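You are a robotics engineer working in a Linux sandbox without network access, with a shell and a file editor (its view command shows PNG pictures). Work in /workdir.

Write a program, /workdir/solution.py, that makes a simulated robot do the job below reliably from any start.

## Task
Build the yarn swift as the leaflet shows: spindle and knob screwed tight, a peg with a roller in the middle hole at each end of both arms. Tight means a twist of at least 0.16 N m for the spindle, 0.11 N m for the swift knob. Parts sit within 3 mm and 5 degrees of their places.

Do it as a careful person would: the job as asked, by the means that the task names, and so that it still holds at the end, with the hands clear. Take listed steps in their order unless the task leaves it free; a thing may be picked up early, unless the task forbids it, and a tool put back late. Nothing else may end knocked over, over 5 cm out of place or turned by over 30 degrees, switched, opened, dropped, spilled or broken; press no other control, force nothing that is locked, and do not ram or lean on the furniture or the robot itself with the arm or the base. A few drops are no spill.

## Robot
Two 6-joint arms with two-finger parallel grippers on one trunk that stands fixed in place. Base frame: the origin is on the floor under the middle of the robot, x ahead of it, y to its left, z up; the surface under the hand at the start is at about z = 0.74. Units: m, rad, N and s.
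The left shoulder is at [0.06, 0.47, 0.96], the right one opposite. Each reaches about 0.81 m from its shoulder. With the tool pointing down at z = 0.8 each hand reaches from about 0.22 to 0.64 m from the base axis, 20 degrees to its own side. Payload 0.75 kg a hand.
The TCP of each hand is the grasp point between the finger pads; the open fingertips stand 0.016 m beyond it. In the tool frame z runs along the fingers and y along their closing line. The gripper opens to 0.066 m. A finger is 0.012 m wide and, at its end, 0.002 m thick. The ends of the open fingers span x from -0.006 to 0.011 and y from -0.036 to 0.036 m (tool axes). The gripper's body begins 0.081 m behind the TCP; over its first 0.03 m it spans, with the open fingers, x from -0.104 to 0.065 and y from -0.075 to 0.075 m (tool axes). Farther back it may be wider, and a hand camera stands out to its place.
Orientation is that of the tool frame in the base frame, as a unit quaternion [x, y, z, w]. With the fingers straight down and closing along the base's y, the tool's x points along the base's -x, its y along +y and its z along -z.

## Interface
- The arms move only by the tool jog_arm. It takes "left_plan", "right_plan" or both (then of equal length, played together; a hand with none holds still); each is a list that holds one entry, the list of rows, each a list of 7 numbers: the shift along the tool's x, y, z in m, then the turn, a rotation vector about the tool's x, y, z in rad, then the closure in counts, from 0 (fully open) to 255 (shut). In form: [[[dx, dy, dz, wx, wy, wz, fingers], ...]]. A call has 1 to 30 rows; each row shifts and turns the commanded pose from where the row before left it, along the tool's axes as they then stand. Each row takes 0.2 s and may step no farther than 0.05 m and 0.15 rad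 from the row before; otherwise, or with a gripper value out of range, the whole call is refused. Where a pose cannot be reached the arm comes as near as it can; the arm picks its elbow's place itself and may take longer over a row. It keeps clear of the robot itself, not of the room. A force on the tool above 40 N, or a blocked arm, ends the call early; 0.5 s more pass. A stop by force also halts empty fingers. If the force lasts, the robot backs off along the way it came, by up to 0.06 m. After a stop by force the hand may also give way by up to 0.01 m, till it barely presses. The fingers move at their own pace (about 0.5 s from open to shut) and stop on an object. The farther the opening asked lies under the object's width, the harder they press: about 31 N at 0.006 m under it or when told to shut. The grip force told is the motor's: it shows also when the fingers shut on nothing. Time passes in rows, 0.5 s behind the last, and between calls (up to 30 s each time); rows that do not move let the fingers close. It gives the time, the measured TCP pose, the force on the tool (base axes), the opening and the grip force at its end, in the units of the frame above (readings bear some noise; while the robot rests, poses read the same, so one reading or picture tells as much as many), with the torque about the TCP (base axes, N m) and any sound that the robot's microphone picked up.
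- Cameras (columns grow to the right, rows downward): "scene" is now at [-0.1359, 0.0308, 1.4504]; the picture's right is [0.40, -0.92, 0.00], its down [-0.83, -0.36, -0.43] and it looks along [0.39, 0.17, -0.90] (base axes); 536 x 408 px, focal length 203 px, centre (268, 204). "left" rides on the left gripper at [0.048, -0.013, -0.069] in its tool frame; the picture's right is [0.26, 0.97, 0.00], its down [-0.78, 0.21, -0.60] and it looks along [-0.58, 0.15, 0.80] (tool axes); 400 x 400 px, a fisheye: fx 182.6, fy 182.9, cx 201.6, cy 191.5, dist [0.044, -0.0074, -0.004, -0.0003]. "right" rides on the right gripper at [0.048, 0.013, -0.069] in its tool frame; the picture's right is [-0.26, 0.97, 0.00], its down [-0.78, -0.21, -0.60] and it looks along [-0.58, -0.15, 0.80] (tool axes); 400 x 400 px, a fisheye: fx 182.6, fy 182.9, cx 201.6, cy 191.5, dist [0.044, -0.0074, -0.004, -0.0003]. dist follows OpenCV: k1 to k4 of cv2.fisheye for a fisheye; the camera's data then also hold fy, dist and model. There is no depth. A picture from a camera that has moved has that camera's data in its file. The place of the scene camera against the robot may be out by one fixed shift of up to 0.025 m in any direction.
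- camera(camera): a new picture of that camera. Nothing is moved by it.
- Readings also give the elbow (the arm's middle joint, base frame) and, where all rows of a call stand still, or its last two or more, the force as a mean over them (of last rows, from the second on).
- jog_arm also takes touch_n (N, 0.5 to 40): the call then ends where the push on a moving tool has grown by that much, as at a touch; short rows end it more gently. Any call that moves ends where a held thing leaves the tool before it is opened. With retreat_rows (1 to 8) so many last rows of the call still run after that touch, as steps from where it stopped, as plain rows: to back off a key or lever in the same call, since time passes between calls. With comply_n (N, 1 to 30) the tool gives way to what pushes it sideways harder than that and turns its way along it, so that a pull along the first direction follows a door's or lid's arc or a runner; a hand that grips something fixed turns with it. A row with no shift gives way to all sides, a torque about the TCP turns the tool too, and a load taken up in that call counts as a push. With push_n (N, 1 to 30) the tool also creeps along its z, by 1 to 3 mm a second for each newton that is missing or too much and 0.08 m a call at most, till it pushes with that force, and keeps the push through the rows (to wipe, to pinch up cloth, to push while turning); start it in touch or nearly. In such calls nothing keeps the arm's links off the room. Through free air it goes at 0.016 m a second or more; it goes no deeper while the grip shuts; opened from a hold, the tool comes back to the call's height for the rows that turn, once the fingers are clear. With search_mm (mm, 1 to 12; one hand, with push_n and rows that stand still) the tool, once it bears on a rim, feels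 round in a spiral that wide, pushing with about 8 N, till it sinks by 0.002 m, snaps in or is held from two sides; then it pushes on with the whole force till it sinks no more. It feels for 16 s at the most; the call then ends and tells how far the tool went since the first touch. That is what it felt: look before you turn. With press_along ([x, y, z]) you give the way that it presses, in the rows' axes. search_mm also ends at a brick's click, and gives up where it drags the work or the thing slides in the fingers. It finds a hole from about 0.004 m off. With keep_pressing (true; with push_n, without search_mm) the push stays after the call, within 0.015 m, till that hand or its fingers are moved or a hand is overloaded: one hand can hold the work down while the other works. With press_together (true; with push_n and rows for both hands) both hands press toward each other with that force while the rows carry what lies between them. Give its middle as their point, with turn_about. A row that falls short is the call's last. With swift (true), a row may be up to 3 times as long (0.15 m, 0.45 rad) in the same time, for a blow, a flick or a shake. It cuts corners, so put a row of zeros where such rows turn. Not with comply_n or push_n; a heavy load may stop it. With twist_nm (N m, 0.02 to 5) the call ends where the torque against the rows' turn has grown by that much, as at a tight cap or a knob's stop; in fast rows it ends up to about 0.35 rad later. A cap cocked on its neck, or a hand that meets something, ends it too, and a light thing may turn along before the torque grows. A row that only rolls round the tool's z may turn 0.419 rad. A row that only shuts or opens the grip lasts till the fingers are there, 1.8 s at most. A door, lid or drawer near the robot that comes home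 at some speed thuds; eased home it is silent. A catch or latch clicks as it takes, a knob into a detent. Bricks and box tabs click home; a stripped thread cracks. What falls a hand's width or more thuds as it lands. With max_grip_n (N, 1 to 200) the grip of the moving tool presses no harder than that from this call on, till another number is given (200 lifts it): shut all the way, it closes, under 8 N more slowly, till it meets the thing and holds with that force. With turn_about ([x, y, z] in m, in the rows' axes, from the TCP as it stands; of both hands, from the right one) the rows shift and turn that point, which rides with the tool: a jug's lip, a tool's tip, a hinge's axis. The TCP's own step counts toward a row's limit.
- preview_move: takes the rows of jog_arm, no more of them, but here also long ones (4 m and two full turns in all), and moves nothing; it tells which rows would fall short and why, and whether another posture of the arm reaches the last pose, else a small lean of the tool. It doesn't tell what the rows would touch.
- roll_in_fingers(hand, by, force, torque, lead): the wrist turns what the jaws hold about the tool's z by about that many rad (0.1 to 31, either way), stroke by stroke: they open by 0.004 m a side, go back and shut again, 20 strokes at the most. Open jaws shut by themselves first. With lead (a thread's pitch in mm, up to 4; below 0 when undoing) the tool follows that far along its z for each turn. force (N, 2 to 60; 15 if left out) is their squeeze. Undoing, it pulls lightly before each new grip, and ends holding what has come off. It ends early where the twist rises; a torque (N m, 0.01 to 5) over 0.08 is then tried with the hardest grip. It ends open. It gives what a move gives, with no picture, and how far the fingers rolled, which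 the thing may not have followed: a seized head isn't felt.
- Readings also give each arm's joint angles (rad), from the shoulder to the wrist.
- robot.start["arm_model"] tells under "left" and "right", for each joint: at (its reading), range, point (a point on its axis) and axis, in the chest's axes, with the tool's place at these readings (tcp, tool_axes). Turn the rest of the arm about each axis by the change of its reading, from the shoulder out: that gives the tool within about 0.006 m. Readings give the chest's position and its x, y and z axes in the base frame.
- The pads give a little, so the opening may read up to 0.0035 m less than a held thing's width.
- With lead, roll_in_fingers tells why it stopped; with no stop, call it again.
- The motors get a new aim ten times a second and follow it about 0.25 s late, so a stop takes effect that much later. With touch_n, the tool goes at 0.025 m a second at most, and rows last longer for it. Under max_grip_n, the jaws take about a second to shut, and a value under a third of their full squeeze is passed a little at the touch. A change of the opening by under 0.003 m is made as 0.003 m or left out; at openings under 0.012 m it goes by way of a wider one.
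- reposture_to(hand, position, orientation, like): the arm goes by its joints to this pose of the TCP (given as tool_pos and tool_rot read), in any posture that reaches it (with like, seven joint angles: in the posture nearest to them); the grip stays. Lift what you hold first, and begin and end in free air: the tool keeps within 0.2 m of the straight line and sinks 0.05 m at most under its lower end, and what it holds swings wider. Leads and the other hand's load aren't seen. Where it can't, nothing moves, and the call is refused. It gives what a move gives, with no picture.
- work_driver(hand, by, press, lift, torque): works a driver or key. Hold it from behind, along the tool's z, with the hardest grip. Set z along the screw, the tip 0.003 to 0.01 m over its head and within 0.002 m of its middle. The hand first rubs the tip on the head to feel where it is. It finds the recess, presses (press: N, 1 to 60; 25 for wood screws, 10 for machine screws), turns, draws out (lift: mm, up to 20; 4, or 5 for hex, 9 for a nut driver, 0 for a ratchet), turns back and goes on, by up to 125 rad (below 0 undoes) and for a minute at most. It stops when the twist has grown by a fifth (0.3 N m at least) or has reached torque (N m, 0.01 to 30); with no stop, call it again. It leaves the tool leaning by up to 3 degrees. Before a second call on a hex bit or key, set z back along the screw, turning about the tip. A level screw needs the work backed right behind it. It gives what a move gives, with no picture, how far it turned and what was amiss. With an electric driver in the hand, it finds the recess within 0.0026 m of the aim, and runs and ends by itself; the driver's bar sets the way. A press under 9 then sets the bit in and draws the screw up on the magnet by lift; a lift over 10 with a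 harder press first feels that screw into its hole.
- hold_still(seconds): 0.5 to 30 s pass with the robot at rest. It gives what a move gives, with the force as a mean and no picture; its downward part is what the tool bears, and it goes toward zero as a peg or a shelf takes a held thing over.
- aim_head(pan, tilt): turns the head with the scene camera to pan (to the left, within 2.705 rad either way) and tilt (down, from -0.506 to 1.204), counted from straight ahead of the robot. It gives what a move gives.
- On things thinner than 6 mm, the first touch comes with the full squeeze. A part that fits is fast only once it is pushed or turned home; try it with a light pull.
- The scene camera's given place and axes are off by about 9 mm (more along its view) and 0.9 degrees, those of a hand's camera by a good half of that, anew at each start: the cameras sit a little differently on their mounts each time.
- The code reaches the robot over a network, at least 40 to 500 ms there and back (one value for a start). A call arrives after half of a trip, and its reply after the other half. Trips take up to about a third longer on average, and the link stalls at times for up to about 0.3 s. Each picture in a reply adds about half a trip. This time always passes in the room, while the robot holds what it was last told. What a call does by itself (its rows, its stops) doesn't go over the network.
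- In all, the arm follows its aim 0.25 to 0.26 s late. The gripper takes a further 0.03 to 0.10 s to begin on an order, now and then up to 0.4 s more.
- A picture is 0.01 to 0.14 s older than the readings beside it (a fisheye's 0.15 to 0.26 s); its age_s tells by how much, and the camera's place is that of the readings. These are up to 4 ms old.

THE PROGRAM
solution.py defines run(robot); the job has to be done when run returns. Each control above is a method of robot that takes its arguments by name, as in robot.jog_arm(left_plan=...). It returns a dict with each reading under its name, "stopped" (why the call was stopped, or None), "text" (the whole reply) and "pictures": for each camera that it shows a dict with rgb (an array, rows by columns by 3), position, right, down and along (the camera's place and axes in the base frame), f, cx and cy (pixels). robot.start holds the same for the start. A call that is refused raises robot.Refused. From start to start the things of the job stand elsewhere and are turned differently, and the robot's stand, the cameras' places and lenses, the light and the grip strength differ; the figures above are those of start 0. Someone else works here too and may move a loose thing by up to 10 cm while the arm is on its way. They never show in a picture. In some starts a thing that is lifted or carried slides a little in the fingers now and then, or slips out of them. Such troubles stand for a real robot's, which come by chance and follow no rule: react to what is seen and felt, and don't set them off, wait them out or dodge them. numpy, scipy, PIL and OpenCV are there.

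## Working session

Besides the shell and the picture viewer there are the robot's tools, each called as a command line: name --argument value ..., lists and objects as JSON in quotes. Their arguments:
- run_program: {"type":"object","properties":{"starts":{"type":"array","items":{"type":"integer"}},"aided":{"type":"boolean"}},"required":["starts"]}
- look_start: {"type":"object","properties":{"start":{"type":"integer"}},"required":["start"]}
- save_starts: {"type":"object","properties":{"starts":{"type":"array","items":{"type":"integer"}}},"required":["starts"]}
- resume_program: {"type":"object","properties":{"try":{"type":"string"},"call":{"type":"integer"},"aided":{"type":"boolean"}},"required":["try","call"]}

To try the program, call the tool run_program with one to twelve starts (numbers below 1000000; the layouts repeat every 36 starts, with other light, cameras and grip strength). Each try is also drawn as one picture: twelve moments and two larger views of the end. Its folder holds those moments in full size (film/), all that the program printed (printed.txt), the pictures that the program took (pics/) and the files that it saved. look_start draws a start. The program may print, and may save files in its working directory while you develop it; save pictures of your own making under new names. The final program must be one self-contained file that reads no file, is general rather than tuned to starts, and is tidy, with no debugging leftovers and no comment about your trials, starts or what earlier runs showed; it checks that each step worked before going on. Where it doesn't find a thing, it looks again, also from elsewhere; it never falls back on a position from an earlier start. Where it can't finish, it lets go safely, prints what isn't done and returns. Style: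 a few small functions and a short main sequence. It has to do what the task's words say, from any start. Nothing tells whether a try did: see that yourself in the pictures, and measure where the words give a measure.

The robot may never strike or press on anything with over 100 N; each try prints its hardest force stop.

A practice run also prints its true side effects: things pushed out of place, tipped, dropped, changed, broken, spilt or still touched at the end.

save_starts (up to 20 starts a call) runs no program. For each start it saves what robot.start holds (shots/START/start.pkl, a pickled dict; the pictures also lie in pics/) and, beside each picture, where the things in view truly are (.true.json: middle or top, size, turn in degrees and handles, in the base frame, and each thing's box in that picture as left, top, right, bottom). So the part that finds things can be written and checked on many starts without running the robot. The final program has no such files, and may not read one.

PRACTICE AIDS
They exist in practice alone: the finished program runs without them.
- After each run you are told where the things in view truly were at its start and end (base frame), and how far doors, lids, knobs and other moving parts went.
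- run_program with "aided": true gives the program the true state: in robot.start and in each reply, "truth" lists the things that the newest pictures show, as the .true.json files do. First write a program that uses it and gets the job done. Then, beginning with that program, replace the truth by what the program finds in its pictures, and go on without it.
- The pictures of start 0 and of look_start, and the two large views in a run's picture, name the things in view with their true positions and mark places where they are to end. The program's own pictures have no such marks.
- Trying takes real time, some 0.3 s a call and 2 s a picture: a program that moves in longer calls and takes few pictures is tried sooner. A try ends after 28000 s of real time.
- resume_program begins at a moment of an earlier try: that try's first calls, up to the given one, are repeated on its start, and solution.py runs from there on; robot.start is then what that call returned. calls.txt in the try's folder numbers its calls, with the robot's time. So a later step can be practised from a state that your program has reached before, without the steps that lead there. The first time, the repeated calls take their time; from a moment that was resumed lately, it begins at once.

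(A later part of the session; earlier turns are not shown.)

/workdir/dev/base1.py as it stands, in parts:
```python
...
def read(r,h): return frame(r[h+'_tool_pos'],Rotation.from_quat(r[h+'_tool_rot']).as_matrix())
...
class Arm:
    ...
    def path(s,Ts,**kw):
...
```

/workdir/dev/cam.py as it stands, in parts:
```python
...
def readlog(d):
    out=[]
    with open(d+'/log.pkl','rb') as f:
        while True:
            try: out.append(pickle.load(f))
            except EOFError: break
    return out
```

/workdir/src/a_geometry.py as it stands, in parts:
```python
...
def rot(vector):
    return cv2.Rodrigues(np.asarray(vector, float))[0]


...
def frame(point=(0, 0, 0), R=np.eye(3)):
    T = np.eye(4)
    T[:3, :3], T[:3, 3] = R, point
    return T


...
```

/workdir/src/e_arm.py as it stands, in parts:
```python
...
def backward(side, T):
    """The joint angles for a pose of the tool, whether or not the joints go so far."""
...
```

```bash
cd /workdir; cat src/e_arm.py; cat dev/harness.py dev/x0.py dev/mk.sh
```

```text
# ---------------------------------------------------------------- the arms

LOWEST = np.array([-3.0, -1.78, .36, -1.9, .12, -2.95])
HIGHEST = np.array([3.0, 1.20, 2.75, 1.9, 2.15, 2.95])
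LAG = np.array([5, 10, 7, 3.5, 3.5, 5]) * 1e-3  # rad by which friction keeps each joint short of its aim
WOBBLE = spread(1.2, 1.2, .8, .25, .25, .6)  # the part of the tool's error that changes from pose to pose
WIDE = .066


def shoulder(side):
    return np.array([.06, .47 * side, .96])


def forward(side, joints):
    """The tool's pose, and its step for a turn of each joint."""
    links = ((0, 0, 0), (.0595, 0, .3), (0, 0, .3), (0, 0, 0), (0, 0, 0), (0, 0, .1998))
    R, point, axes, pivots = np.eye(3), shoulder(side), [], []
    for angle, axis, link in zip(joints, (-side * Z, Y, Y, -side * Z, Y, -side * Z), links):
        axes.append(R @ axis)
        pivots.append(point)
        R = R @ rot(axis * angle)
        point = point + R @ link
    return frame(point, R), np.c_[np.cross(axes, point - np.array(pivots)), axes].T


def backward(side, T):
    """The joint angles for a pose of the tool, whether or not the joints go so far."""
    x, y, z = T[:3, 3] - .1998 * T[:3, 2] - shoulder(side)
    upper, crook = np.hypot(.0595, .3), np.arctan2(.0595, .3)
    bend = np.arccos(np.clip((x * x + y * y + z * z - upper ** 2 - .09) / (.6 * upper), -1, 1))
    swing = np.arctan2(y, x)
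    lean = np.arctan2(np.hypot(x, y), z) - np.arctan2(.3 * np.sin(bend), upper + .3 * np.cos(bend))
    M = (rot(swing * Z) @ rot((lean + bend) * Y)).T @ T[:3, :3]
    return np.array([-side * swing, lean - crook, bend + crook, -side * np.arctan2(M[1, 2], M[0, 2]),
                     np.arccos(np.clip(M[2, 2], -1, 1)), -side * np.arctan2(M[2, 1], -M[2, 0])])


def leeway(joints):
    """How far the nearest joint is from its limit."""
    return min((joints - LOWEST).min(), (HIGHEST - joints).min())


class Arm(Node):
    """One arm with its camera. Its pose is the true one: the reading plus the estimated errors.

    These are the wobble (6), the joints' offsets (6) and sag (3), and the shoulder's shift (3).
    """

    def __init__(self, world, robot, name):
        super().__init__(world, None, np.zeros(18), np.r_[WOBBLE, .02, .015, .015, .05, .03, .03, [.02] * 3, [.005] * 3])
        self.robot, self.name, self.side = robot, name, 1 if name == "left" else -1
        self.take_in(robot.start)
        self.aim, self.closure, self.looked_at = self.reading, 0, self.joints
        picture = robot.start["pictures"][name]
        axes = Rotation.from_matrix(np.array([picture[key] for key in ("right", "down", "along")]).T).as_matrix()
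        mount = inv(self.reading) @ frame(picture["position"], axes)
        self.camera = Node(world, self, mount, spread(4, 4, 5, .3, .3, .3))
        self.table_colour = np.array([130., 148, 162])

    def errors(self, joints):
        steps = forward(self.side, joints)[1]
        return np.hstack([np.eye(6), steps, (steps * steps[2])[:, [1, 2, 4]], np.eye(6)[:, :3]])

    @property
    def pose(self):
        return nudge(self.reading, self.effect @ self.local)

    def corrected(self, local, step):
        return local + step

    def lever(self):
        lever = np.zeros((6, len(self.world.cov)))
        lever[:, self.block] = about(self.pose[:3, 3]) @ self.effect
        return lever

    def joints_for(self, pose):
        """The joint readings at which the tool truly has this pose."""
        joints = backward(self.side, pose)
        for _ in range(2):
            joints = backward(self.side, nudge(pose, -self.errors(joints) @ self.local))
        return joints

    def take_in(self, reply):
        turn = Rotation.from_quat(reply[self.name + "_tool_rot"]).as_matrix()
        self.reading = frame(reply[self.name + "_tool_pos"], turn)
        self.joints = backward(self.side, self.reading)
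        self.effect = self.errors(self.joints)
        self.opening = reply[self.name + "_grip_width"]
        self.force = np.array(reply[self.name + "_contact_force"])
        return reply

    def send(self, aims, **how):
        """Commands these poses, a row each, and keeps track of where the robot is aiming."""
        for first in range(0, len(aims), 30):
            poses = [self.aim, *aims[first:first + 30]]
            rows = [[*gap(np.eye(4), inv(a) @ b).tolist(), self.closure] for a, b in zip(poses, poses[1:])]
            reply = self.take_in(self.robot.jog_arm(**{self.name + "_plan": [rows]}, **how))
            self.aim = poses[-1]
            if reply["stopped"] and "on the row's line" in reply["stopped"]:
                passed = [nudge(a, gap(a, b) * share) for a, b in zip(poses, poses[1:]) for share in np.linspace(0, 1, 9)]
                self.aim = min(passed, key=lambda pose: norm((pose - self.reading)[:3, 3]))
            elif reply["stopped"] or "push_n" in how:
                self.aim = self.reading
            if reply["stopped"]:
                break
        return reply

    def reposture(self, pose):
        """Goes to a pose in free air; after that the robot's aim is known exactly."""
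        turn = Rotation.from_matrix(pose[:3, :3]).as_quat().tolist()
        like = np.insert(backward(self.side, pose), 2, 0).tolist()
        self.take_in(self.robot.reposture_to(hand=self.name, position=pose[:3, 3].tolist(), orientation=turn, like=like))
        self.aim = pose

    def run(self, way, **how):
        """Goes through these joint angles, aiming ahead of each by what friction will hold back."""
        aims, last = [self.aim], self.joints
        for joints in way:
            ahead = LAG * np.clip((joints - last) * len(way) / .002, -1, 1)
            start, last = aims[-1], joints
            step = gap(start, forward(self.side, joints + ahead)[0])
            rows = int(max(norm(step[:3]) / .048, norm(step[3:]) / .145)) + 1
            aims += [nudge(start, step * (row + 1) / rows) for row in range(rows)]
        reply = self.send(aims[1:], **how)
        if not how and not reply["stopped"]:  # what is still amiss is in part an error of the remembered aim
            self.aim = nudge(self.aim, .4 * gap(forward(self.side, last)[0], self.reading))
        return reply

    def line(self, pose, pace=.025, **how):
        """Moves straight to a pose, by at most pace a row."""
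        start = self.pose
        step = gap(start, pose)
        rows = int(max(norm(step[:3]), norm(step[3:]) / 4) / pace) + 1
        way = [self.joints_for(nudge(start, step * (row + 1) / rows)) for row in range(rows)]
        if min(map(leeway, way)) < -.02:
            raise Trouble("out of the arm's reach")
        return self.run(way, **how)

    def settle(self, pose, within=1 * MM, point=np.zeros(3), tries=8):
        """Moves to a pose, and corrects until this point of the tool frame is truly there."""
        for _ in range(tries):
            miss = apply(pose, point) - apply(self.pose, point)
            say('settle', miss * 1000, (self.joints_for(pose) - self.joints) * 1000)  #dev
            if norm(miss * [1, 1, .6]) < within and norm(gap(self.pose, pose)[3:]) < .8 * DEG:
                return True
            self.line(pose)
        return False

    def grip(self, opening, **how):
        self.closure = int(np.clip(round(255 * (1 - opening / WIDE)), 0, 255))
        return self.send([self.aim], **how)

    def picture(self):
        """Takes a picture and scales its colours to those of the table."""
        kept = np.exp(-.02 - norm(self.joints - self.looked_at) / .8)
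        wobble, cov = slice(self.block.start, self.block.start + 6), self.world.cov
        self.local, self.looked_at = self.local * np.r_[[kept] * 6, [1] * 12], self.joints
        cov[wobble] *= kept
        cov[:, wobble] *= kept
        cov[wobble, wobble] += np.diag((1 - kept ** 2) * WOBBLE ** 2 + spread(0, 0, 0, .1, .1, .4) ** 2)
        hand = Fixture(self, fingers(self.opening) + knuckles(self.opening))
        view = View(self.robot.camera(camera=self.name)["pictures"][self.name], self.camera, [PLATE, hand])
        pixels = np.mgrid[10:400:12, 10:300:12].reshape(2, -1).T
        x, y, _ = view.on_plane(pixels, TABLE).T
        bare = view.inside(pixels) & (.2 < x) & (x < .65) & (-.35 < y) & (y < .85)
        bare &= cast(view, pixels, view.screens + self.world.known())[1] < 0
        if bare.sum() > 20:
            self.table_colour = np.median(view.sample(pixels[None, bare])[0], 0)
        view.image /= self.table_colour.astype(np.float32)
        return view

    def look(self):
        """Takes a picture and corrects the estimate by it; gives the parts that it confirms."""
        self.view = self.picture()
        return self.world.follow(self.view)

    def find_camera(self):
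        """Finds how the camera sits on the hand from the outlines of the fingers."""
        for opening in (WIDE, .04, .02):
            self.grip(opening)
            view = self.picture()
            view.screens = [Fixture(self, knuckles(self.opening) + [box((-60, 20), (-99, 99), (-70, -42), "finger", step=999)])]
            self.world.fit(view, [Fixture(self, fingers(self.opening))], needed=.25)
        self.grip(WIDE)



# ================================================================ development harness
import pickle, os, time, sys, traceback
np.set_printoptions(precision=1, suppress=True, linewidth=200)
class DEV: out=None; n=0; t=0; rgb=None; pic=0; notes=[]; truth={}; save=True; view=None
def say(*a):
    if DEV.out is None: DEV.out=open('log.txt','w')
    print('[%d %.0f]'%(DEV.n,DEV.t),*[round(float(x),3) if isinstance(x,(float,np.floating)) else x for x in a],file=DEV.out,flush=True)
def note(view,edges,found):
    if not DEV.save: return
    if DEV.view is not view: DEV.view=view; DEV.notes=[]
    DEV.notes.append((view.project(edges['point']),found)); k=3
    im=cv2.resize(((DEV.rgb/255.)**.8*255).astype(np.uint8)[:330,:,::-1],None,fx=k,fy=k,interpolation=cv2.INTER_CUBIC)
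    for P,F in DEV.notes:
        for p,f in zip(np.round((P+.5)*k-.5).astype(int).tolist(),F): cv2.circle(im,p,1,(0,255,0) if f>.4 else (0,0,255),-1)
    os.makedirs('o',exist_ok=True); cv2.imwrite('o/%04d.jpg'%DEV.pic,im,[cv2.IMWRITE_JPEG_QUALITY,85])
class Logged:
    def __init__(s,robot):
        s._r=robot; s.start=robot.start; s.Refused=robot.Refused; s._f=open('log.pkl','wb'); s._keep('start',{},robot.start)
    def _keep(s,name,kw,r):
        DEV.t=r.get('t',DEV.t); r=dict(r)
        if name=='camera':
            c=kw['camera']; DEV.rgb=r['pictures'][c]['rgb']; DEV.pic=DEV.n
            r['pictures']={c:{**r['pictures'][c],'rgb':cv2.imencode('.png',DEV.rgb)[1]}}
        if r.get('truth'): DEV.truth=r['truth']
        pickle.dump((name,kw,r),s._f); s._f.flush()
    def __getattr__(s,name):
        if name.startswith('_'): raise AttributeError(name)
        def call(**kw):
            r=getattr(s._r,name)(**kw); DEV.n+=1; s._keep(name,kw,r)
            more={k:v for k,v in kw.items() if not k.endswith('_plan')}
            extra=[l for l in r['text'].split('\n') if l and not l.startswith(('left_','right_','chest','head','t:','left joints','right joints','stopped'))]
            if name!='camera' and (more or extra or r['stopped']): say('CALL',name,more,r['stopped'],' | '.join(extra)[:500])
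            return r
        return call
    def __reduce__(s): return (str,('robot',))
def mm(step): return np.r_[step[:3]/MM,step[3:]/DEG]
class Pick(pickle.Pickler):
    def persistent_id(s,o):
        if isinstance(o,Logged): return 'robot'
        if isinstance(o,type) and globals().get(o.__name__) is o and o.__module__==__name__: return 'class:'+o.__name__
        if isinstance(o,View): return 'none'
        if isinstance(o,list):
            for k,v in SHAPES.items():
                if v is o: return 'shape:'+k
class Unpick(pickle.Unpickler):
    def persistent_load(s,p):
        return s.robot if p=='robot' else None if p=='none' else globals()[p[6:]] if p[:5]=='class' else SHAPES[p[6:]]
def checkpoint(state,label=''):
    os.makedirs('c',exist_ok=True); say('CHECKPOINT',label)
    with open('c/%04d.pkl'%DEV.n,'wb') as f: Pick(f,1).dump(state)
def restore(path,robot):
    u=Unpick(open(path,'rb')); u.robot=robot; DEV.n=int(path[-8:-4]); return u.load()
def true_pose(t):
    if t['tilt']>45:
        R=rot(Z*t['yaw']*DEG)@rot(X*t['tilt']*DEG)
    else: R=rot(Z*t['yaw']*DEG)
    return frame(np.array(t['centre'])-R[:,2]*t['size'][2]/2,R)
def start_number(): return int(os.getcwd().split('start')[-1].split('_')[0])
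def from_truth(world):
    ts=pickle.load(open('/workdir/dev/allt.pkl','rb'))[start_number()%36]
    for t in ts:
        p=next((p for p in world.all(t['name']) if not p.known),None)
        if p: p.put(None,true_pose(t),spread(2,2,.5,.5,.5,5) if p.kind==SPINDLE else ON_TABLE*.5); p.loose=p.kind==SPINDLE
    t=sorted([t for t in ts if t['name']==PEG],key=lambda t:t['centre'][1])[2]
    world.all(RACK)[0].put(None,frame([*t['centre'][:2],TABLE],rot(Z*t['yaw']*DEG)),ON_TABLE)
    K={0:(.2,-.085),2:(.238,-.257),3:(.26,-.06),6:(.251,-.217),8:(.214,-.04)}
    if start_number()%36 in K: world.all(KNOB)[0].put(None,frame([*K[start_number()%36],TABLE]),ON_TABLE)
def report(world): say('SEEN',' '.join('%s:%.0f/%.2f'%(p.kind.split()[-1] if p.kind not in(PALE,RED,THRUST) else p.kind.split()[0],p.shown,p.found) for p in world.known() if p.shown>8))
_look=Arm.look
def look(self):
    t=time.process_time(); r=_look(self); report(self.world); say('  wobble',mm(self.local[:6]),'cpu',time.process_time()-t); return r
Arm.look=look
DOWN=np.diag([-1.,1,-1])
def tool(arm,p,yaw=0,tilt=0):
    az=heading(p-shoulder(arm.side)); return frame(p,rot(Z*az)@rot(-Y*tilt*DEG)@rot(Z*(yaw*DEG-az))@DOWN)
def swing(arm,T):
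    q0,q1=arm.joints,arm.joints_for(T)
    assert leeway(q1)>0,q1
    n=int(max(abs(q1-q0).max()/.13,norm(gap(arm.pose,T)[:3])/.04))+1
    return arm.run([q0+(q1-q0)*(i+1)/n for i in range(n)])
def travel(arm,T,z=.89):
    if arm.pose[2,3]<z-.01: arm.line(raised(arm.pose,z-arm.pose[2,3]))
    swing(arm,raised(T,max(0,z-T[2,3])))
    if T[2,3]<z: arm.line(T)
def pick(arm,part,G,width,above=.03,lift=.04):
    travel(arm,raised(part.pose@G,above+.02)); arm.grip(min(WIDE,width+.022)); arm.look()
    arm.settle(raised(part.pose@G,above),2*MM); arm.look()
    arm.settle(part.pose@G,1.2*MM)
    before=part.pose
    r=arm.grip(0); say('GRIP',part.kind,arm.opening*1000,r[arm.name+'_finger_force'],arm.force)
    part.put(arm,part.pose,spread(1.5,1.5,1.5,2,2,2),np.zeros(3)); L0=part.local
    arm.look(); say('closed',mm(gap(L0,part.local)),'pose',mm(gap(before,part.pose)))
    arm.line(raised(arm.pose,lift),.012); part.loosen(spread(1,.3,1,.7,2,.7),np.zeros(3)); arm.look(); say('lifted',mm(gap(L0,part.local)),'in hand',part.local[:3,3]*1000,arm.opening*1000)
def align(arm,part,goal,within=.6*MM,point=np.zeros(3)):
    for i in range(4):
        arm.settle(goal()@inv(part.local),within,apply(part.local,point)); part.loosen(spread(.3,.1,.3,.2,.5,.2),np.zeros(3)); arm.look()
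        e=gap(part.pose,goal()); say('ALIGN',mm(e))
        if norm(e[:2])<within*1.3: break
def status(arm,part,goal,label): say(label,mm(gap(goal,part.pose)),'F',arm.force,'w',arm.opening*1000)
def release(arm,part,parent,width,up=.05):
    arm.grip(width+.016); part.put(parent,part.pose,spread(1,1,1,1,1,1)); arm.line(raised(arm.pose,up))
def begin(robot):
    world=World(); L,R=Arm(world,robot,'left'),Arm(world,robot,'right')
    R.reposture(tool(R,[.33,-.3,.93])); L.reposture(tool(L,[.36,.3,.93]))
    L.find_camera(); R.find_camera(); from_truth(world)
    M=pickle.load(open('/workdir/dev/mounts.pkl','rb'))
    for A in(L,R):
        if start_number()<36: say('mount',mm(gap(A.camera.local,M[start_number(),A.name])))
        A.look()
    return world,L,R
#!/bin/bash
# dev build: sources + harness + given experiment
cd /workdir; (echo "import os; os.environ['OPENBLAS_NUM_THREADS']='1'"; cat src/*.py dev/harness.py "$@") > solution.py; python3 -c "import ast;ast.parse(open('solution.py').read())"
```

```bash
cd /workdir; tail -n 60 runs/011_start0/solution.py; cat dev/cam.py; ls runs/011_start0; cat runs/011_start0/printed.txt | tail -20
```

```text
def swing(arm,T):
    q0,q1=arm.joints,arm.joints_for(T)
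    assert leeway(q1)>0,q1
    n=int(max(abs(q1-q0).max()/.13,norm(gap(arm.pose,T)[:3])/.04))+1
    return arm.run([q0+(q1-q0)*(i+1)/n for i in range(n)])
def travel(arm,T,z=.89):
    if arm.pose[2,3]<z-.01: arm.line(raised(arm.pose,z-arm.pose[2,3]))
    swing(arm,raised(T,max(0,z-T[2,3])))
    if T[2,3]<z: arm.line(T)
def pick(arm,part,G,width,above=.03,lift=.04):
    travel(arm,raised(part.pose@G,above+.02)); arm.grip(min(WIDE,width+.022)); arm.look()
    arm.settle(raised(part.pose@G,above),2*MM); arm.look()
    arm.settle(part.pose@G,1.2*MM)
    before=part.pose
    r=arm.grip(0); say('GRIP',part.kind,arm.opening*1000,r[arm.name+'_finger_force'],arm.force)
    part.put(arm,part.pose,spread(1.5,1.5,1.5,2,2,2),np.zeros(3)); L0=part.local
    arm.look(); say('closed',mm(gap(L0,part.local)),'pose',mm(gap(before,part.pose)))
    arm.line(raised(arm.pose,lift),.012); part.loosen(spread(1,.3,1,.7,2,.7),np.zeros(3)); arm.look(); say('lifted',mm(gap(L0,part.local)),'in hand',part.local[:3,3]*1000,arm.opening*1000)
def align(arm,part,goal,within=.6*MM,point=np.zeros(3)):
    for i in range(4):
        arm.settle(goal()@inv(part.local),within,apply(part.local,point)); part.loosen(spread(.3,.1,.3,.2,.5,.2),np.zeros(3)); arm.look()
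        e=gap(part.pose,goal()); say('ALIGN',mm(e))
        if norm(e[:2])<within*1.3: break
def status(arm,part,goal,label): say(label,mm(gap(goal,part.pose)),'F',arm.force,'w',arm.opening*1000)
def release(arm,part,parent,width,up=.05):
    arm.grip(width+.016); part.put(parent,part.pose,spread(1,1,1,1,1,1)); arm.line(raised(arm.pose,up))
def begin(robot):
    world=World(); L,R=Arm(world,robot,'left'),Arm(world,robot,'right')
    R.reposture(tool(R,[.33,-.3,.93])); L.reposture(tool(L,[.36,.3,.93]))
    L.find_camera(); R.find_camera(); from_truth(world)
    M=pickle.load(open('/workdir/dev/mounts.pkl','rb'))
    for A in(L,R):
        if start_number()<36: say('mount',mm(gap(A.camera.local,M[start_number(),A.name])))
        A.look()
    return world,L,R
def run(robot):
    robot=Logged(robot); rng=np.random.default_rng(1); out={}
    world=World(); L,R=Arm(world,robot,'left'),Arm(world,robot,'right')
    R.reposture(tool(R,[.33,-.35,.95]))
    a=np.array([14,22,18,14,14,18])*1e-3
    for A,p,yaw,tilt in((L,[.4,.24,.82],20,0),(R,[.36,.08,.88],60,40)):
        T0=tool(A,p,yaw,tilt); A.reposture(raised(T0,.06)); A.send([raised(T0,.03),T0]); s=A.side
        F=lambda q:forward(s,q)[0]
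        def rec(name,T): out.setdefault((A.name,name),[]).append(np.r_[A.joints-backward(s,T),A.reading[:3,3]-T[:3,3]]*1000)
        def Q(T,z): return backward(s,raised(T,z*MM))
        sg=-np.sign(Q(T0,-5)-Q(T0,5)); sg[[0,3,5]]=1,-1,1; b=a*sg
        plans={'peck':lambda T,e:[Q(T,z) for z in(20,20,10,e)],
               'peckslow':lambda T,e:[Q(T,z) for z in(20,20,*np.linspace(16,e,7))],
               'back':lambda T,e:[Q(T,18)+1.5*b]*2+[Q(T,18),Q(T,9),Q(T,e)],
               'diag':lambda T,e:[Q(T,e)+f*b for f in(2,2,1,0)],
               'diagfast':lambda T,e:[Q(T,e)+f*b for f in(2,2,0)],
               'diagslow':lambda T,e:[Q(T,e)+f*b for f in(2,2,1.6,1.2,.9,.6,.3,0)],
               'dither':lambda T,e:[Q(T,z)+f*b*(-1)**i for i,(z,f) in enumerate(zip(np.linspace(10,e,12),np.linspace(1,.3,12)))]+[Q(T,e)]}
        for name,f in plans.items():
            for i in range(10):
                T=frame(rng.uniform(-.002,.002,3))@T0; e=0 if i%2 else -6
                A.send([F(q) for q in f(T,e)]); rec((name,e),raised(T,e*MM))
                if e==0: A.send([raised(T,-.006)]); rec((name,'on'),raised(T,-.006))
        A.send([raised(T0,.03),raised(T0,.06)]); A.reposture(tool(A,[.33,.4*s,.97]))
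    pickle.dump(out,open('out.pkl','wb'))
import numpy as np, json, pickle, cv2
from PIL import Image
def load(path):
    d=json.load(open(path.replace('.png','.json')))
    d={k:(np.array(v) if isinstance(v,list) else v) for k,v in d.items()}
    d['rgb']=np.array(Image.open(path).convert('RGB')); return d
def axes(c): return np.array([c['right'],c['down'],c['along']]).T
def proj_cam(c,P):
    P=np.asarray(P,float)
    if 'dist' in c:
        r=np.hypot(P[...,0],P[...,1])+1e-12; t=np.arctan2(r,P[...,2]); k=c['dist']
        td=t*(1+k[0]*t**2+k[1]*t**4+k[2]*t**6+k[3]*t**8)
        return np.stack([c['cx']+c['f']*td*P[...,0]/r,c['cy']+c['fy']*td*P[...,1]/r],-1)
    return np.stack([c['cx']+c['f']*P[...,0]/P[...,2],c['cy']+c['f']*P[...,1]/P[...,2]],-1)
def proj(c,P): return proj_cam(c,(np.asarray(P,float)-c['position'])@axes(c))
def ray_cam(c,uv):
    uv=np.asarray(uv,float)
    x=(uv[...,0]-c['cx'])/c['f']; y=(uv[...,1]-c['cy'])/c.get('fy',c['f'])
    if 'dist' in c:
        td=np.hypot(x,y)+1e-12; t=td.copy(); k=c['dist']
        for _ in range(8): t=td/(1+k[0]*t**2+k[1]*t**4+k[2]*t**6+k[3]*t**8)
        return np.stack([np.sin(t)*x/td,np.sin(t)*y/td,np.cos(t)],-1)
    d=np.stack([x,y,np.ones_like(x)],-1); return d/np.linalg.norm(d,axis=-1,keepdims=True)
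def ray(c,uv): return ray_cam(c,uv)@axes(c).T
def onz(c,uv,z):
    d=ray(c,uv); return c['position']+d*((z-c['position'][2])/d[...,2])[...,None]
def readlog(d):
    out=[]
    with open(d+'/log.pkl','rb') as f:
        while True:
            try: out.append(pickle.load(f))
            except EOFError: break
    return out
calls.txt
film
film.png
log.pkl
log.txt
pics
printed.txt
solution.py
Traceback (most recent call last):
  File "solution.py", line 853, in run
    A.send([F(q) for q in f(T,e)]); rec((name,e),raised(T,e*MM))
    ~~~~~~^^^^^^^^^^^^^^^^^^^^^^^^
  File "solution.py", line 631, in send
    reply = self.take_in(self.robot.jog_arm(**{self.name + "_plan": [rows]}, **how))
                         ~~~~~~~~~~~~~~~~~~^^^^^^^^^^^^^^^^^^^^^^^^^^^^^^^^^^^^^^^^
  File "solution.py", line 750, in call
    r=getattr(s._r,name)(**kw); DEV.n+=1; s._keep(name,kw,r)
Refused: row 1 steps farther than a row can; nothing moved
```

View /workdir/start0/pics/000_scene.png

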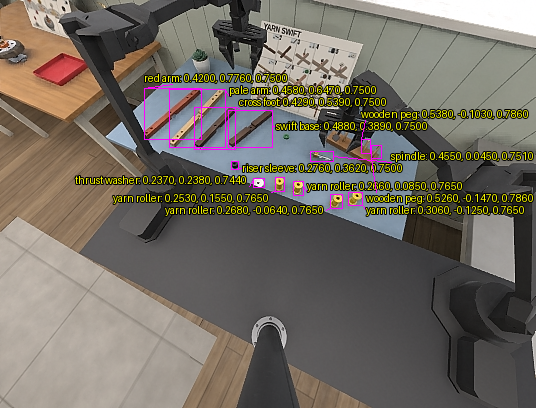

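View /workdir/view/map0.png

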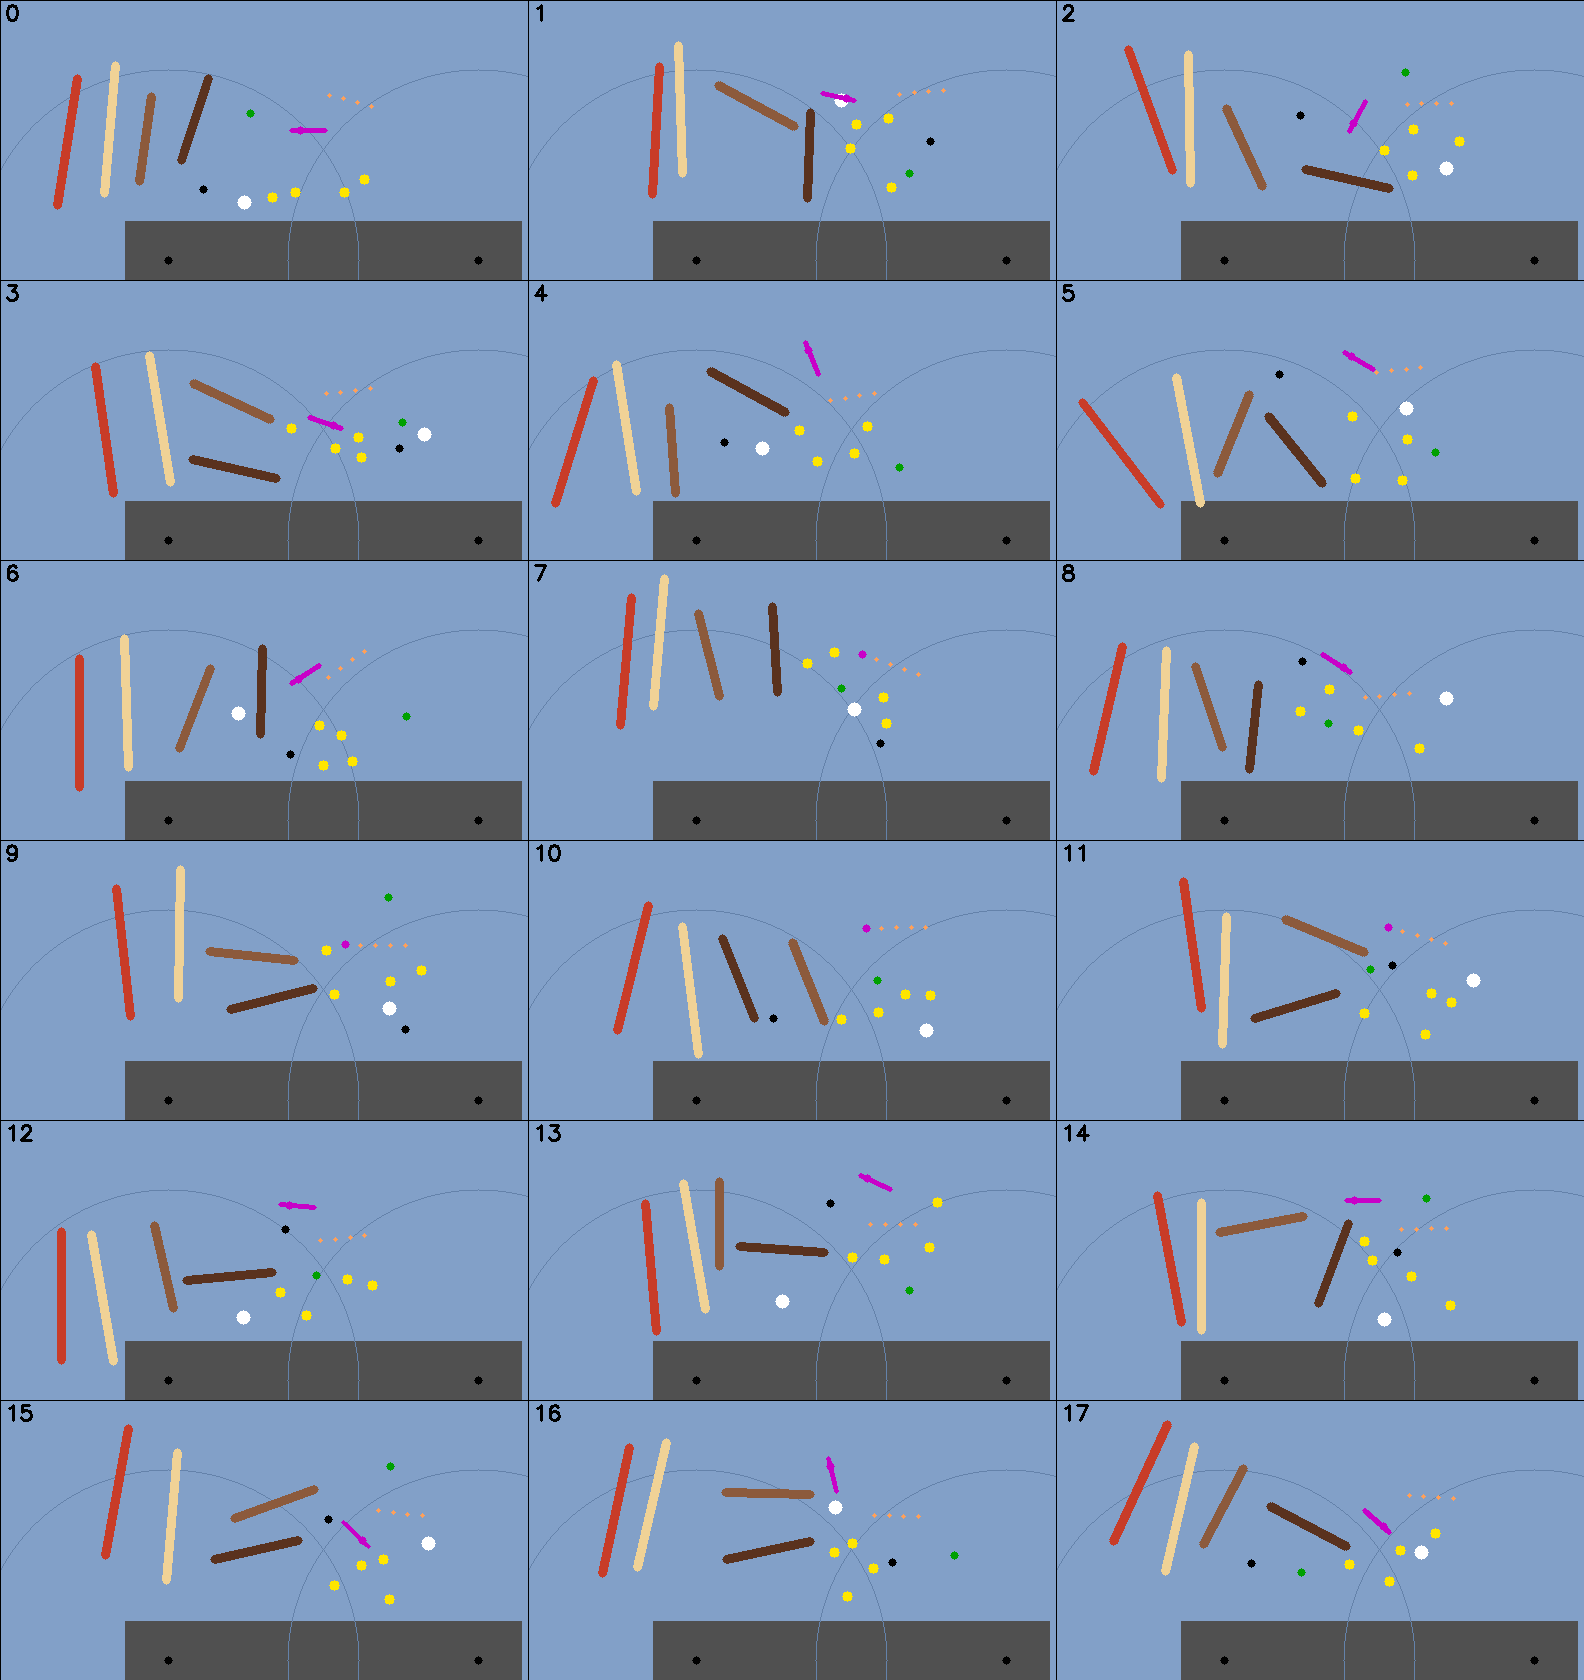

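```bash
cd /workdir; cat > dev/lib.py <<'E'
import os; os.environ['OPENBLAS_NUM_THREADS']='1'
import glob,sys
sys.path.insert(0,'/workdir/dev')
from cam import readlog
for f in sorted(glob.glob('/workdir/src/*.py'))+['/workdir/dev/harness.py']: exec(compile(open(f).read(),f,'exec'))
E
cat > /tmp/a.py <<'E'
exec(open('/workdir/dev/lib.py').read())
names=['peck','peckslow','back','diag','diagfast','diagslow','dither']
for s in (0,36,72):
    L=readlog('/workdir/runs/011_start%d'%s); aim={}; seq={'left':[],'right':[]}
    for n,kw,r in L:
        if n=='reposture_to': aim[kw['hand']]=frame(kw['position'],Rotation.from_quat(kw['orientation']).as_matrix())
        if n=='jog_arm':
            h='left' if 'left_plan' in kw else 'right'
            for row in kw[h+'_plan'][0]: aim[h]=aim[h]@frame(row[:3],rot(row[3:6]))
            T=frame(r[h+'_tool_pos'],Rotation.from_quat(r[h+'_tool_rot']).as_matrix()); sd=1 if h=='left' else -1
            seq[h].append(np.r_[backward(sd,T)-backward(sd,aim[h]),T[:3,3]-aim[h][:3,3],np.array(r[h+'_contact_force'])/1000]*1000)
    print('start',s)
    for h in seq:
        q=seq[h][1:]
        for k,nm in enumerate(names):
            b=np.array(q[15*k:15*k+15])
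            if len(b)<15: break
            for j,lab in enumerate(('-6','0','on')):
                v=b[j::3]; print(h[0],'%-9s%-3s'%(nm,lab),v.mean(0),' sd',v.std(0)[:9])
E
python3 /tmp/a.py
```

```text
start 0
l peck     -6  [ 2.8  1.8  3.5 -0.1  0.3  3.5 -2.   0.  -1.6  0.4 -0.4  1. ]  sd [1.7 0.8 2.3 0.  1.8 2.7 0.4 0.8 0.4]
l peck     0   [ 0.6  6.1  1.3 -0.2  1.2  0.9 -1.4  0.7 -2.8 -0.2 -0.2  1.3]  sd [2.6 2.4 1.6 0.1 1.9 2.8 0.6 1.3 1. ]
l peck     on  [ 0.8  5.7 -0.4 -0.5  1.2  1.8 -0.9  0.3 -2.3  0.4 -0.6  1.5]  sd [2.5 1.2 0.7 0.8 2.5 2.  0.5 1.  0.6]
l peckslow -6  [-2.   8.3  0.5  0.2 -2.3 -0.4 -0.4  1.2 -3.5  0.9 -0.3  1.2]  sd [1.7 1.5 3.4 0.8 3.  2.4 0.6 1.1 0.9]
l peckslow 0   [ 1.1  6.7  4.4 -0.5 -3.5  3.2 -1.8  0.8 -3.8  0.4 -0.3  1.1]  sd [2.  2.5 1.7 0.8 2.1 2.3 0.8 0.5 1.3]
l peckslow on  [ 1.1  7.4  1.1 -0.1 -2.3  3.3 -1.1  0.3 -3.3  0.9 -0.6  1.3]  sd [2.  2.1 0.7 0.  2.1 1.6 0.6 0.6 1. ]
l back     -6  [ 3.8  9.   1.6 -2.3 -3.2  5.3 -1.8 -0.3 -4.1  0.9 -0.9  1.2]  sd [2.3 4.5 3.5 2.1 3.  4.6 0.7 0.7 1.2]
l back     0   [ 3.9 11.4 -0.6 -2.7 -2.1  4.6 -1.5 -0.4 -4.5  0.8 -1.   1.5]  sd [3.2 3.  3.9 2.2 6.9 3.3 0.7 1.  1.9]
l back     on  [ 3.4 12.  -2.  -2.4 -0.9  3.6 -1.2 -0.4 -4.4  0.5 -1.1  1.3]  sd [2.7 2.4 3.8 2.7 5.5 2.4 0.8 0.9 1.6]
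l diag     -6  [ 5.5  9.2 -1.5 -4.5 -0.3  9.4 -1.4 -0.9 -3.4  0.8 -0.6  1.2]  sd [2.8 2.4 3.8 1.9 4.8 4.  0.9 0.8 1. ]
l diag     0   [ 2.9 10.1 -1.1 -1.5 -2.9  6.1 -0.9 -0.5 -3.9  0.2 -0.9  1.3]  sd [3.1 2.7 4.4 1.8 4.3 3.9 1.  0.9 1. ]
l diag     on  [ 3.1 10.   0.4 -1.6 -3.   6.4 -1.4 -0.3 -4.2  0.3 -0.9  1.5]  sd [2.6 3.6 4.5 1.3 3.2 2.9 1.  0.8 0.6]
l diagfast -6  [ 4.6  9.   3.2 -0.8 -7.7  6.2 -1.9 -0.9 -4.4  0.7 -1.   1.3]  sd [5.5 1.3 3.6 2.7 4.3 6.1 1.  1.8 0.8]
l diagfast 0   [ 4.9  9.3  1.  -4.1 -4.4  9.  -1.5 -0.7 -4.   0.6 -0.6  1.6]  sd [4.6 3.1 4.1 3.2 2.7 5.8 0.9 1.9 0.9]
l diagfast on  [ 4.   8.1  3.7 -2.3 -6.7  6.9 -1.8 -0.3 -4.2  0.7 -0.7  1.4]  sd [4.6 4.3 5.7 3.4 3.9 5.1 1.4 1.9 1. ]
l diagslow -6  [ 3.8 10.7  0.4 -0.8 -4.3  5.8 -1.5 -0.7 -4.5  0.2 -0.5  1.1]  sd [1.8 2.5 2.8 1.9 3.7 2.7 0.5 0.8 0.8]
l diagslow 0   [ 5.5  9.4  2.7 -1.9 -6.7  5.4 -2.  -1.  -4.5  0.4 -0.8  1.3]  sd [1.6 1.9 1.5 0.  1.4 2.3 0.5 0.5 0.6]
l diagslow on  [ 4.1  9.8  2.4 -3.1 -6.1  4.3 -1.7 -0.3 -4.6  0.3 -0.9  1.1]  sd [1.6 2.3 2.3 1.5 2.5 1.8 0.3 0.7 0.7]
l dither   -6  [ 1.  11.   8.9  0.1 -6.1  2.1 -3.5  1.9 -6.5 -0.2  0.3  1. ]  sd [2.2 4.  3.  2.4 4.4 5.2 0.5 1.  1.3]
l dither   0   [ 1.  13.4  6.7 -1.4 -2.3  3.5 -3.5  2.1 -7.  -0.6  0.6  0.9]  sd [1.8 2.7 3.5 2.8 3.4 2.7 1.  1.  1.3]
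l dither   on  [ 1.4  8.2  5.  -1.  -0.7  3.9 -2.7  1.4 -4.5  0.1  0.   1.5]  sd [1.8 3.4 1.5 2.1 4.  2.4 0.9 1.  1.7]
r peck     -6  [-1.8 11.9 -3.5 -1.3 11.1 -2.4  0.2 -2.1 -7.5  0.4  0.7  1.4]  sd [2.1 2.9 6.  6.6 4.3 9.3 1.3 0.7 1.3]
r peck     0   [ 0.6 15.5 -7.4  0.9 13.4  1.1 -1.  -0.9 -8.5  0.4  1.4  1.5]  sd [0.4 2.6 5.  3.6 4.  4.4 0.6 0.7 1.2]
r peck     on  [ 0.9 11.8 -5.1 -1.2 12.4  2.5 -1.1 -1.1 -7.   0.1  1.2  1.9]  sd [0.3 1.8 3.8 3.  2.4 4.7 0.5 0.6 0.6]
r peckslow -6  [-1.7 10.   2.7 -0.3  5.9 -3.3 -0.3 -2.8 -8.1  0.8  0.6  1.6]  sd [2.1 2.3 6.2 2.6 2.5 5.3 1.3 1.2 1.1]
r peckslow 0   [-0.3 11.4  2.   2.9  7.4 -3.3 -1.3 -2.4 -8.9  0.4  0.8  1.2]  sd [1.  2.3 4.  2.  1.7 2.5 0.7 0.7 0.5]
r peckslow on  [ 0.2  8.3  3.3 -1.1  7.6  0.2 -1.4 -2.5 -7.5  1.   0.9  1.7]  sd [1.  2.6 4.3 2.3 1.8 2.8 0.6 0.8 0.3]
start 36
l peck     -6  [ 1.   4.6  1.   0.2  3.2 -0.5 -1.6  0.6 -2.1  0.6 -0.9  1.1]  sd [2.1 1.9 2.3 0.8 2.9 1.9 0.8 0.7 0.7]
l peck     0   [-2.   6.4  1.1  0.1  2.3 -3.5 -1.   1.7 -2.9  0.6  0.1  1.2]  sd [2.8 1.6 3.2 0.7 2.5 2.6 1.3 0.9 0.9]
l peck     on  [-1.9  7.  -2.1  0.2  4.4 -3.4 -0.5  1.2 -2.4  0.8 -0.9  1.2]  sd [2.8 0.7 2.1 0.8 2.1 2.7 1.  0.9 0.4]
l peckslow -6  [-3.6  8.  -0.1  0.6 -0.6 -5.3 -0.1  1.7 -3.3  0.7 -0.6  1.4]  sd [1.5 1.2 1.4 0.9 1.5 1.7 0.3 0.6 0.4]
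l peckslow 0   [ 0.   9.9  2.2 -0.6 -0.5 -0.9 -1.7  1.3 -4.6  0.   0.1  1.3]  sd [2.5 1.4 2.3 0.7 1.8 3.  1.1 0.7 0.7]
l peckslow on  [-0.   9.7  0.4 -0.2 -1.  -1.3 -1.1  0.8 -4.1  0.3 -0.4  1.3]  sd [2.5 1.4 1.  1.2 2.4 2.9 0.7 0.8 0.5]
l back     -6  [ 2.7  9.4  2.9  0.7 -7.7  1.4 -1.5 -0.5 -4.5  0.6 -0.7  1.4]  sd [2.7 2.8 1.8 4.5 2.8 5.1 0.6 0.3 0.9]
l back     0   [ 4.4  9.   1.9 -0.8 -4.7  5.3 -1.9 -0.8 -4.1  0.6 -0.8  1. ]  sd [2.3 1.5 4.  2.2 4.7 5.6 0.4 0.7 0.5]
l back     on  [ 4.8 10.1 -1.  -2.7 -2.7  6.4 -1.4 -0.9 -3.9  0.8 -0.7  1.4]  sd [2.  2.4 3.  2.5 3.5 5.  0.3 0.6 0.7]
l diag     -6  [ 3.6 10.1 -1.2 -1.9 -3.   5.9 -1.  -0.8 -3.9  0.4 -0.9  1. ]  sd [2.4 1.7 2.9 1.2 3.3 3.6 0.4 0.9 0.2]
l diag     0   [ 4.8  8.   2.2 -1.9 -3.1  6.3 -2.1 -0.6 -3.8  0.8 -1.1  1.5]  sd [1.7 0.9 1.7 2.  1.  1.7 0.6 0.5 0.3]
l diag     on  [ 4.1  9.6  2.2 -1.2 -5.3  5.5 -1.9 -0.5 -4.4  0.5 -1.   1.3]  sd [0.7 1.9 1.9 1.9 0.9 1.  0.6 0.3 0.5]
l diagfast -6  [ 4.2  8.2 -1.  -3.1 -1.5  6.4 -1.1 -0.7 -3.1  0.5 -1.   1.4]  sd [3.  2.6 4.1 0.9 4.5 3.8 1.2 0.8 0.9]
l diagfast 0   [ 4.6  7.6  1.6 -1.5 -4.1  5.4 -1.7 -0.9 -3.5  0.5 -0.5  1.2]  sd [2.8 2.6 3.8 1.4 4.3 3.9 0.7 1.2 1.2]
l diagfast on  [ 3.6  7.2  2.9  0.7 -4.9  3.  -1.9 -0.6 -3.6  0.6 -0.4  1.6]  sd [1.8 0.9 3.  1.5 4.3 2.4 0.4 0.9 1. ]
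l diagslow -6  [ 6.2 10.   1.2 -3.8 -3.9  8.5 -2.1 -0.9 -4.4  0.5 -1.1  1.4]  sd [0.5 0.6 2.4 1.6 2.1 1.8 0.5 0.4 0.5]
l diagslow 0   [ 5.4  8.3  4.2 -3.7 -7.4  5.7 -2.  -0.6 -4.4  0.3 -1.   1.6]  sd [2.2 1.8 2.3 3.3 2.2 3.5 0.5 0.3 0.5]
l diagslow on  [ 4.7  6.7  3.9 -3.4 -5.8  4.8 -1.9 -0.4 -3.6  0.1 -0.8  1.5]  sd [1.3 2.3 2.4 2.2 2.2 2.9 0.5 0.1 0.6]
l dither   -6  [ 0.8 10.7  8.9  1.5 -4.6 -0.8 -3.8  1.9 -6.4 -0.9  0.8  0.6]  sd [1.  1.3 1.6 1.6 2.8 0.9 0.6 0.6 0.5]
l dither   0   [ 1.2 10.9 10.6  0.4 -6.8  0.4 -3.9  2.  -6.9 -0.9  0.5  0.8]  sd [0.7 2.  2.2 2.2 2.7 1.1 0.9 0.7 0.8]
l dither   on  [ 1.2  9.8  6.9  0.5 -3.7  0.3 -3.2  1.5 -5.6 -0.4  0.3  1.4]  sd [0.6 1.5 2.  1.5 3.4 1.1 0.9 0.7 0.5]
r peck     -6  [-0.  11.5 -3.4 -4.   9.5 -0.  -0.4 -1.5 -7.1  0.4  1.1  1.3]  sd [2.2 0.6 2.9 1.7 2.9 3.2 1.3 0.7 0.6]
r peck     0   [ 3.4 13.4 -0.5 -4.5  8.7  5.3 -2.7 -1.2 -9.3  0.4  0.8  1. ]  sd [0.8 1.5 1.9 1.8 1.8 2.3 0.4 0.5 0.6]
r peck     on  [ 3.4 10.4 -1.1 -3.9  8.   4.  -2.5 -0.7 -7.1  0.6  1.1  1.7]  sd [1.1 1.3 2.5 4.7 1.9 7.1 0.2 0.5 0.3]
r peckslow -6  [ 0.1  9.1  4.8 -1.5  3.5 -1.9 -1.3 -2.5 -8.   0.6  0.7  1.6]  sd [1.3 1.9 3.2 2.3 2.2 2.6 0.9 0.4 0.4]
r peckslow 0   [ 0.9  8.2  7.6 -0.3  3.6 -0.4 -2.1 -2.8 -8.6  0.6  1.   1.1]  sd [1.4 0.9 3.1 1.7 2.  1.9 0.9 0.8 1. ]
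r peckslow on  [ 1.2  6.9  6.5 -1.6  4.2 -1.1 -2.  -2.5 -7.4  0.7  0.7  1.4]  sd [1.2 1.1 2.3 2.7 1.7 1.8 0.8 0.6 0.6]
start 72
l peck     -6  [ 0.7  5.3 -1.3 -2.8  4.1  3.1 -0.8  0.7 -1.9  0.8 -0.6  1.2]  sd [2.6 0.9 0.7 0.9 1.1 2.7 0.6 0.9 0.3]
l peck     0   [-2.4  6.   0.7 -2.4  3.4 -0.7 -0.7  2.1 -2.6  0.5  0.3  1.1]  sd [1.6 1.4 1.9 0.7 1.1 1.8 0.9 0.4 0.7]
l peck     on  [-2.7  4.8  0.1 -2.   2.1 -0.8 -0.2  1.8 -2.   1.  -0.3  1.2]  sd [1.6 0.8 1.  0.  0.9 1.6 0.3 0.6 0.3]
l peckslow -6  [-2.1  8.1  0.2 -2.  -0.7 -0.6 -0.3  1.6 -3.3  0.9 -0.4  1.2]  sd [1.6 1.6 1.5 0.  2.8 2.2 0.4 0.5 0.7]
l peckslow 0   [ 1.   8.2  4.2 -2.8 -1.4  3.4 -2.1  1.4 -4.3  0.3 -0.   1.2]  sd [2.4 1.2 1.6 0.9 2.1 3.  0.7 0.9 0.8]
l peckslow on  [ 0.7  8.1  1.1 -2.8 -0.5  3.1 -1.2  1.  -3.6  0.6 -0.3  1.2]  sd [2.3 1.8 1.  0.9 1.1 2.9 0.6 0.7 0.8]
l back     -6  [ 3.3  9.4  1.5  0.3 -4.4  4.2 -1.7 -0.6 -4.2  0.7 -0.4  1.3]  sd [1.6 1.7 3.  3.4 3.8 3.4 0.2 0.4 0.3]
l back     0   [ 3.6 10.7 -0.3 -1.6 -1.4  6.4 -1.6 -0.4 -4.3  0.3 -0.4  1.3]  sd [1.3 0.9 1.8 1.4 1.9 2.2 0.3 0.6 0.2]
l back     on  [ 3.2 10.9 -1.9 -0.9 -0.5  5.6 -1.3 -0.6 -4.   0.5 -1.   1.3]  sd [1.  0.8 0.9 0.9 1.4 1.5 0.1 0.5 0.3]
l diag     -6  [ 4.5  9.6  0.9 -3.8 -5.5  9.2 -1.3 -0.7 -4.2  0.5 -0.8  1.2]  sd [1.1 2.  2.3 1.7 1.5 2.6 0.2 0.5 0.5]
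l diag     0   [ 4.8  8.8  2.3 -2.3 -5.4  8.5 -1.8 -0.7 -4.1  0.7 -0.7  1.4]  sd [1.4 2.  3.3 2.9 4.5 3.3 0.6 0.3 0.5]
l diag     on  [ 4.5  9.8  1.  -1.2 -3.2  7.  -1.9 -0.7 -4.3  0.8 -0.6  1.1]  sd [0.6 2.7 3.  0.9 2.9 1.3 0.4 0.4 0.8]
l diagfast -6  [ 2.8  5.2  3.  -2.3 -4.2  4.9 -1.4 -0.  -2.8  0.4 -0.6  0.9]  sd [1.8 0.4 1.6 2.7 2.2 3.6 0.3 0.3 0.3]
l diagfast 0   [ 3.6  7.7  3.  -3.  -5.   6.1 -1.6 -0.1 -3.8  0.6 -0.5  1.4]  sd [0.9 0.7 2.1 2.5 2.8 2.9 0.4 0.2 0.4]
l diagfast on  [ 3.4  7.2  3.3 -2.7 -5.1  5.  -1.7 -0.1 -3.7  0.9 -1.1  1.4]  sd [0.5 1.  2.1 0.9 2.9 1.4 0.3 0.2 0.4]
l diagslow -6  [ 5.4  9.   1.6 -0.8 -5.   7.5 -2.  -1.2 -4.1  0.4 -0.8  1.3]  sd [1.1 1.1 1.4 1.5 1.6 3.3 0.4 0.4 0.2]
l diagslow 0   [ 4.9  7.6  5.5 -2.6 -8.3  7.3 -2.2 -0.5 -4.4  0.4 -1.2  1.1]  sd [0.8 0.9 2.8 1.9 2.6 3.6 0.5 0.3 0.3]
l diagslow on  [ 4.9  8.5  4.2 -3.4 -6.2  7.8 -2.2 -0.3 -4.5  0.7 -1.   1.4]  sd [0.5 2.1 2.2 1.8 3.7 3.  0.6 0.2 0.5]
l dither   -6  [ 1.6 12.1  7.  -0.6 -5.3  2.3 -3.2  1.5 -6.6 -0.3 -0.1  0.8]  sd [0.9 1.3 1.6 1.5 2.8 1.5 0.4 0.5 0.2]
l dither   0   [ 0.5 11.9  7.1 -1.  -4.4  0.7 -3.   2.  -6.5  0.2  0.1  0.6]  sd [0.8 1.1 1.1 1.9 2.9 1.2 0.8 0.6 0.3]
l dither   on  [ 0.4  9.3  2.8 -1.  -0.8  0.5 -1.9  1.3 -4.5  0.5  0.   1.4]  sd [0.5 1.7 0.9 1.5 3.5 1.1 0.9 0.6 0.6]
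r peck     -6  [-1.   9.8 -2.   6.6 11.2 -7.1 -0.9 -1.8 -6.8  0.5  1.   1.7]  sd [1.5 1.2 2.6 1.5 1.7 4.7 0.7 0.6 0.2]
r peck     0   [ 2.1 10.9  0.4  2.9  8.4  3.7 -2.5 -1.3 -8.1  0.   1.   1. ]  sd [1.3 0.7 1.3 2.2 0.9 3.3 0.6 0.4 0.2]
r peck     on  [ 2.  11.6 -4.9  4.2 12.9  1.2 -2.2 -0.6 -6.9  0.3  0.9  1. ]  sd [1.4 1.  0.8 2.4 0.5 3.7 0.7 0.2 0.3]
r peckslow -6  [-1.6  9.3  2.2  9.   7.1 -8.4 -1.  -2.4 -7.6  0.8  0.8  1.7]  sd [1.3 1.4 2.6 1.7 1.2 1.4 1.  0.2 0.3]
r peckslow 0   [ 0.1  9.6  3.2  8.3  8.  -3.8 -2.1 -2.2 -8.3  0.3  0.8  1.7]  sd [0.6 2.1 4.5 1.5 2.7 2.7 0.5 0.6 0.3]
r peckslow on  [ 0.2  8.2  3.9  8.2  6.7 -3.7 -2.1 -2.2 -7.5  0.5  0.9  1.6]  sd [0.4 1.6 2.8 2.2 1.4 2.7 0.3 0.5 0.3]
```

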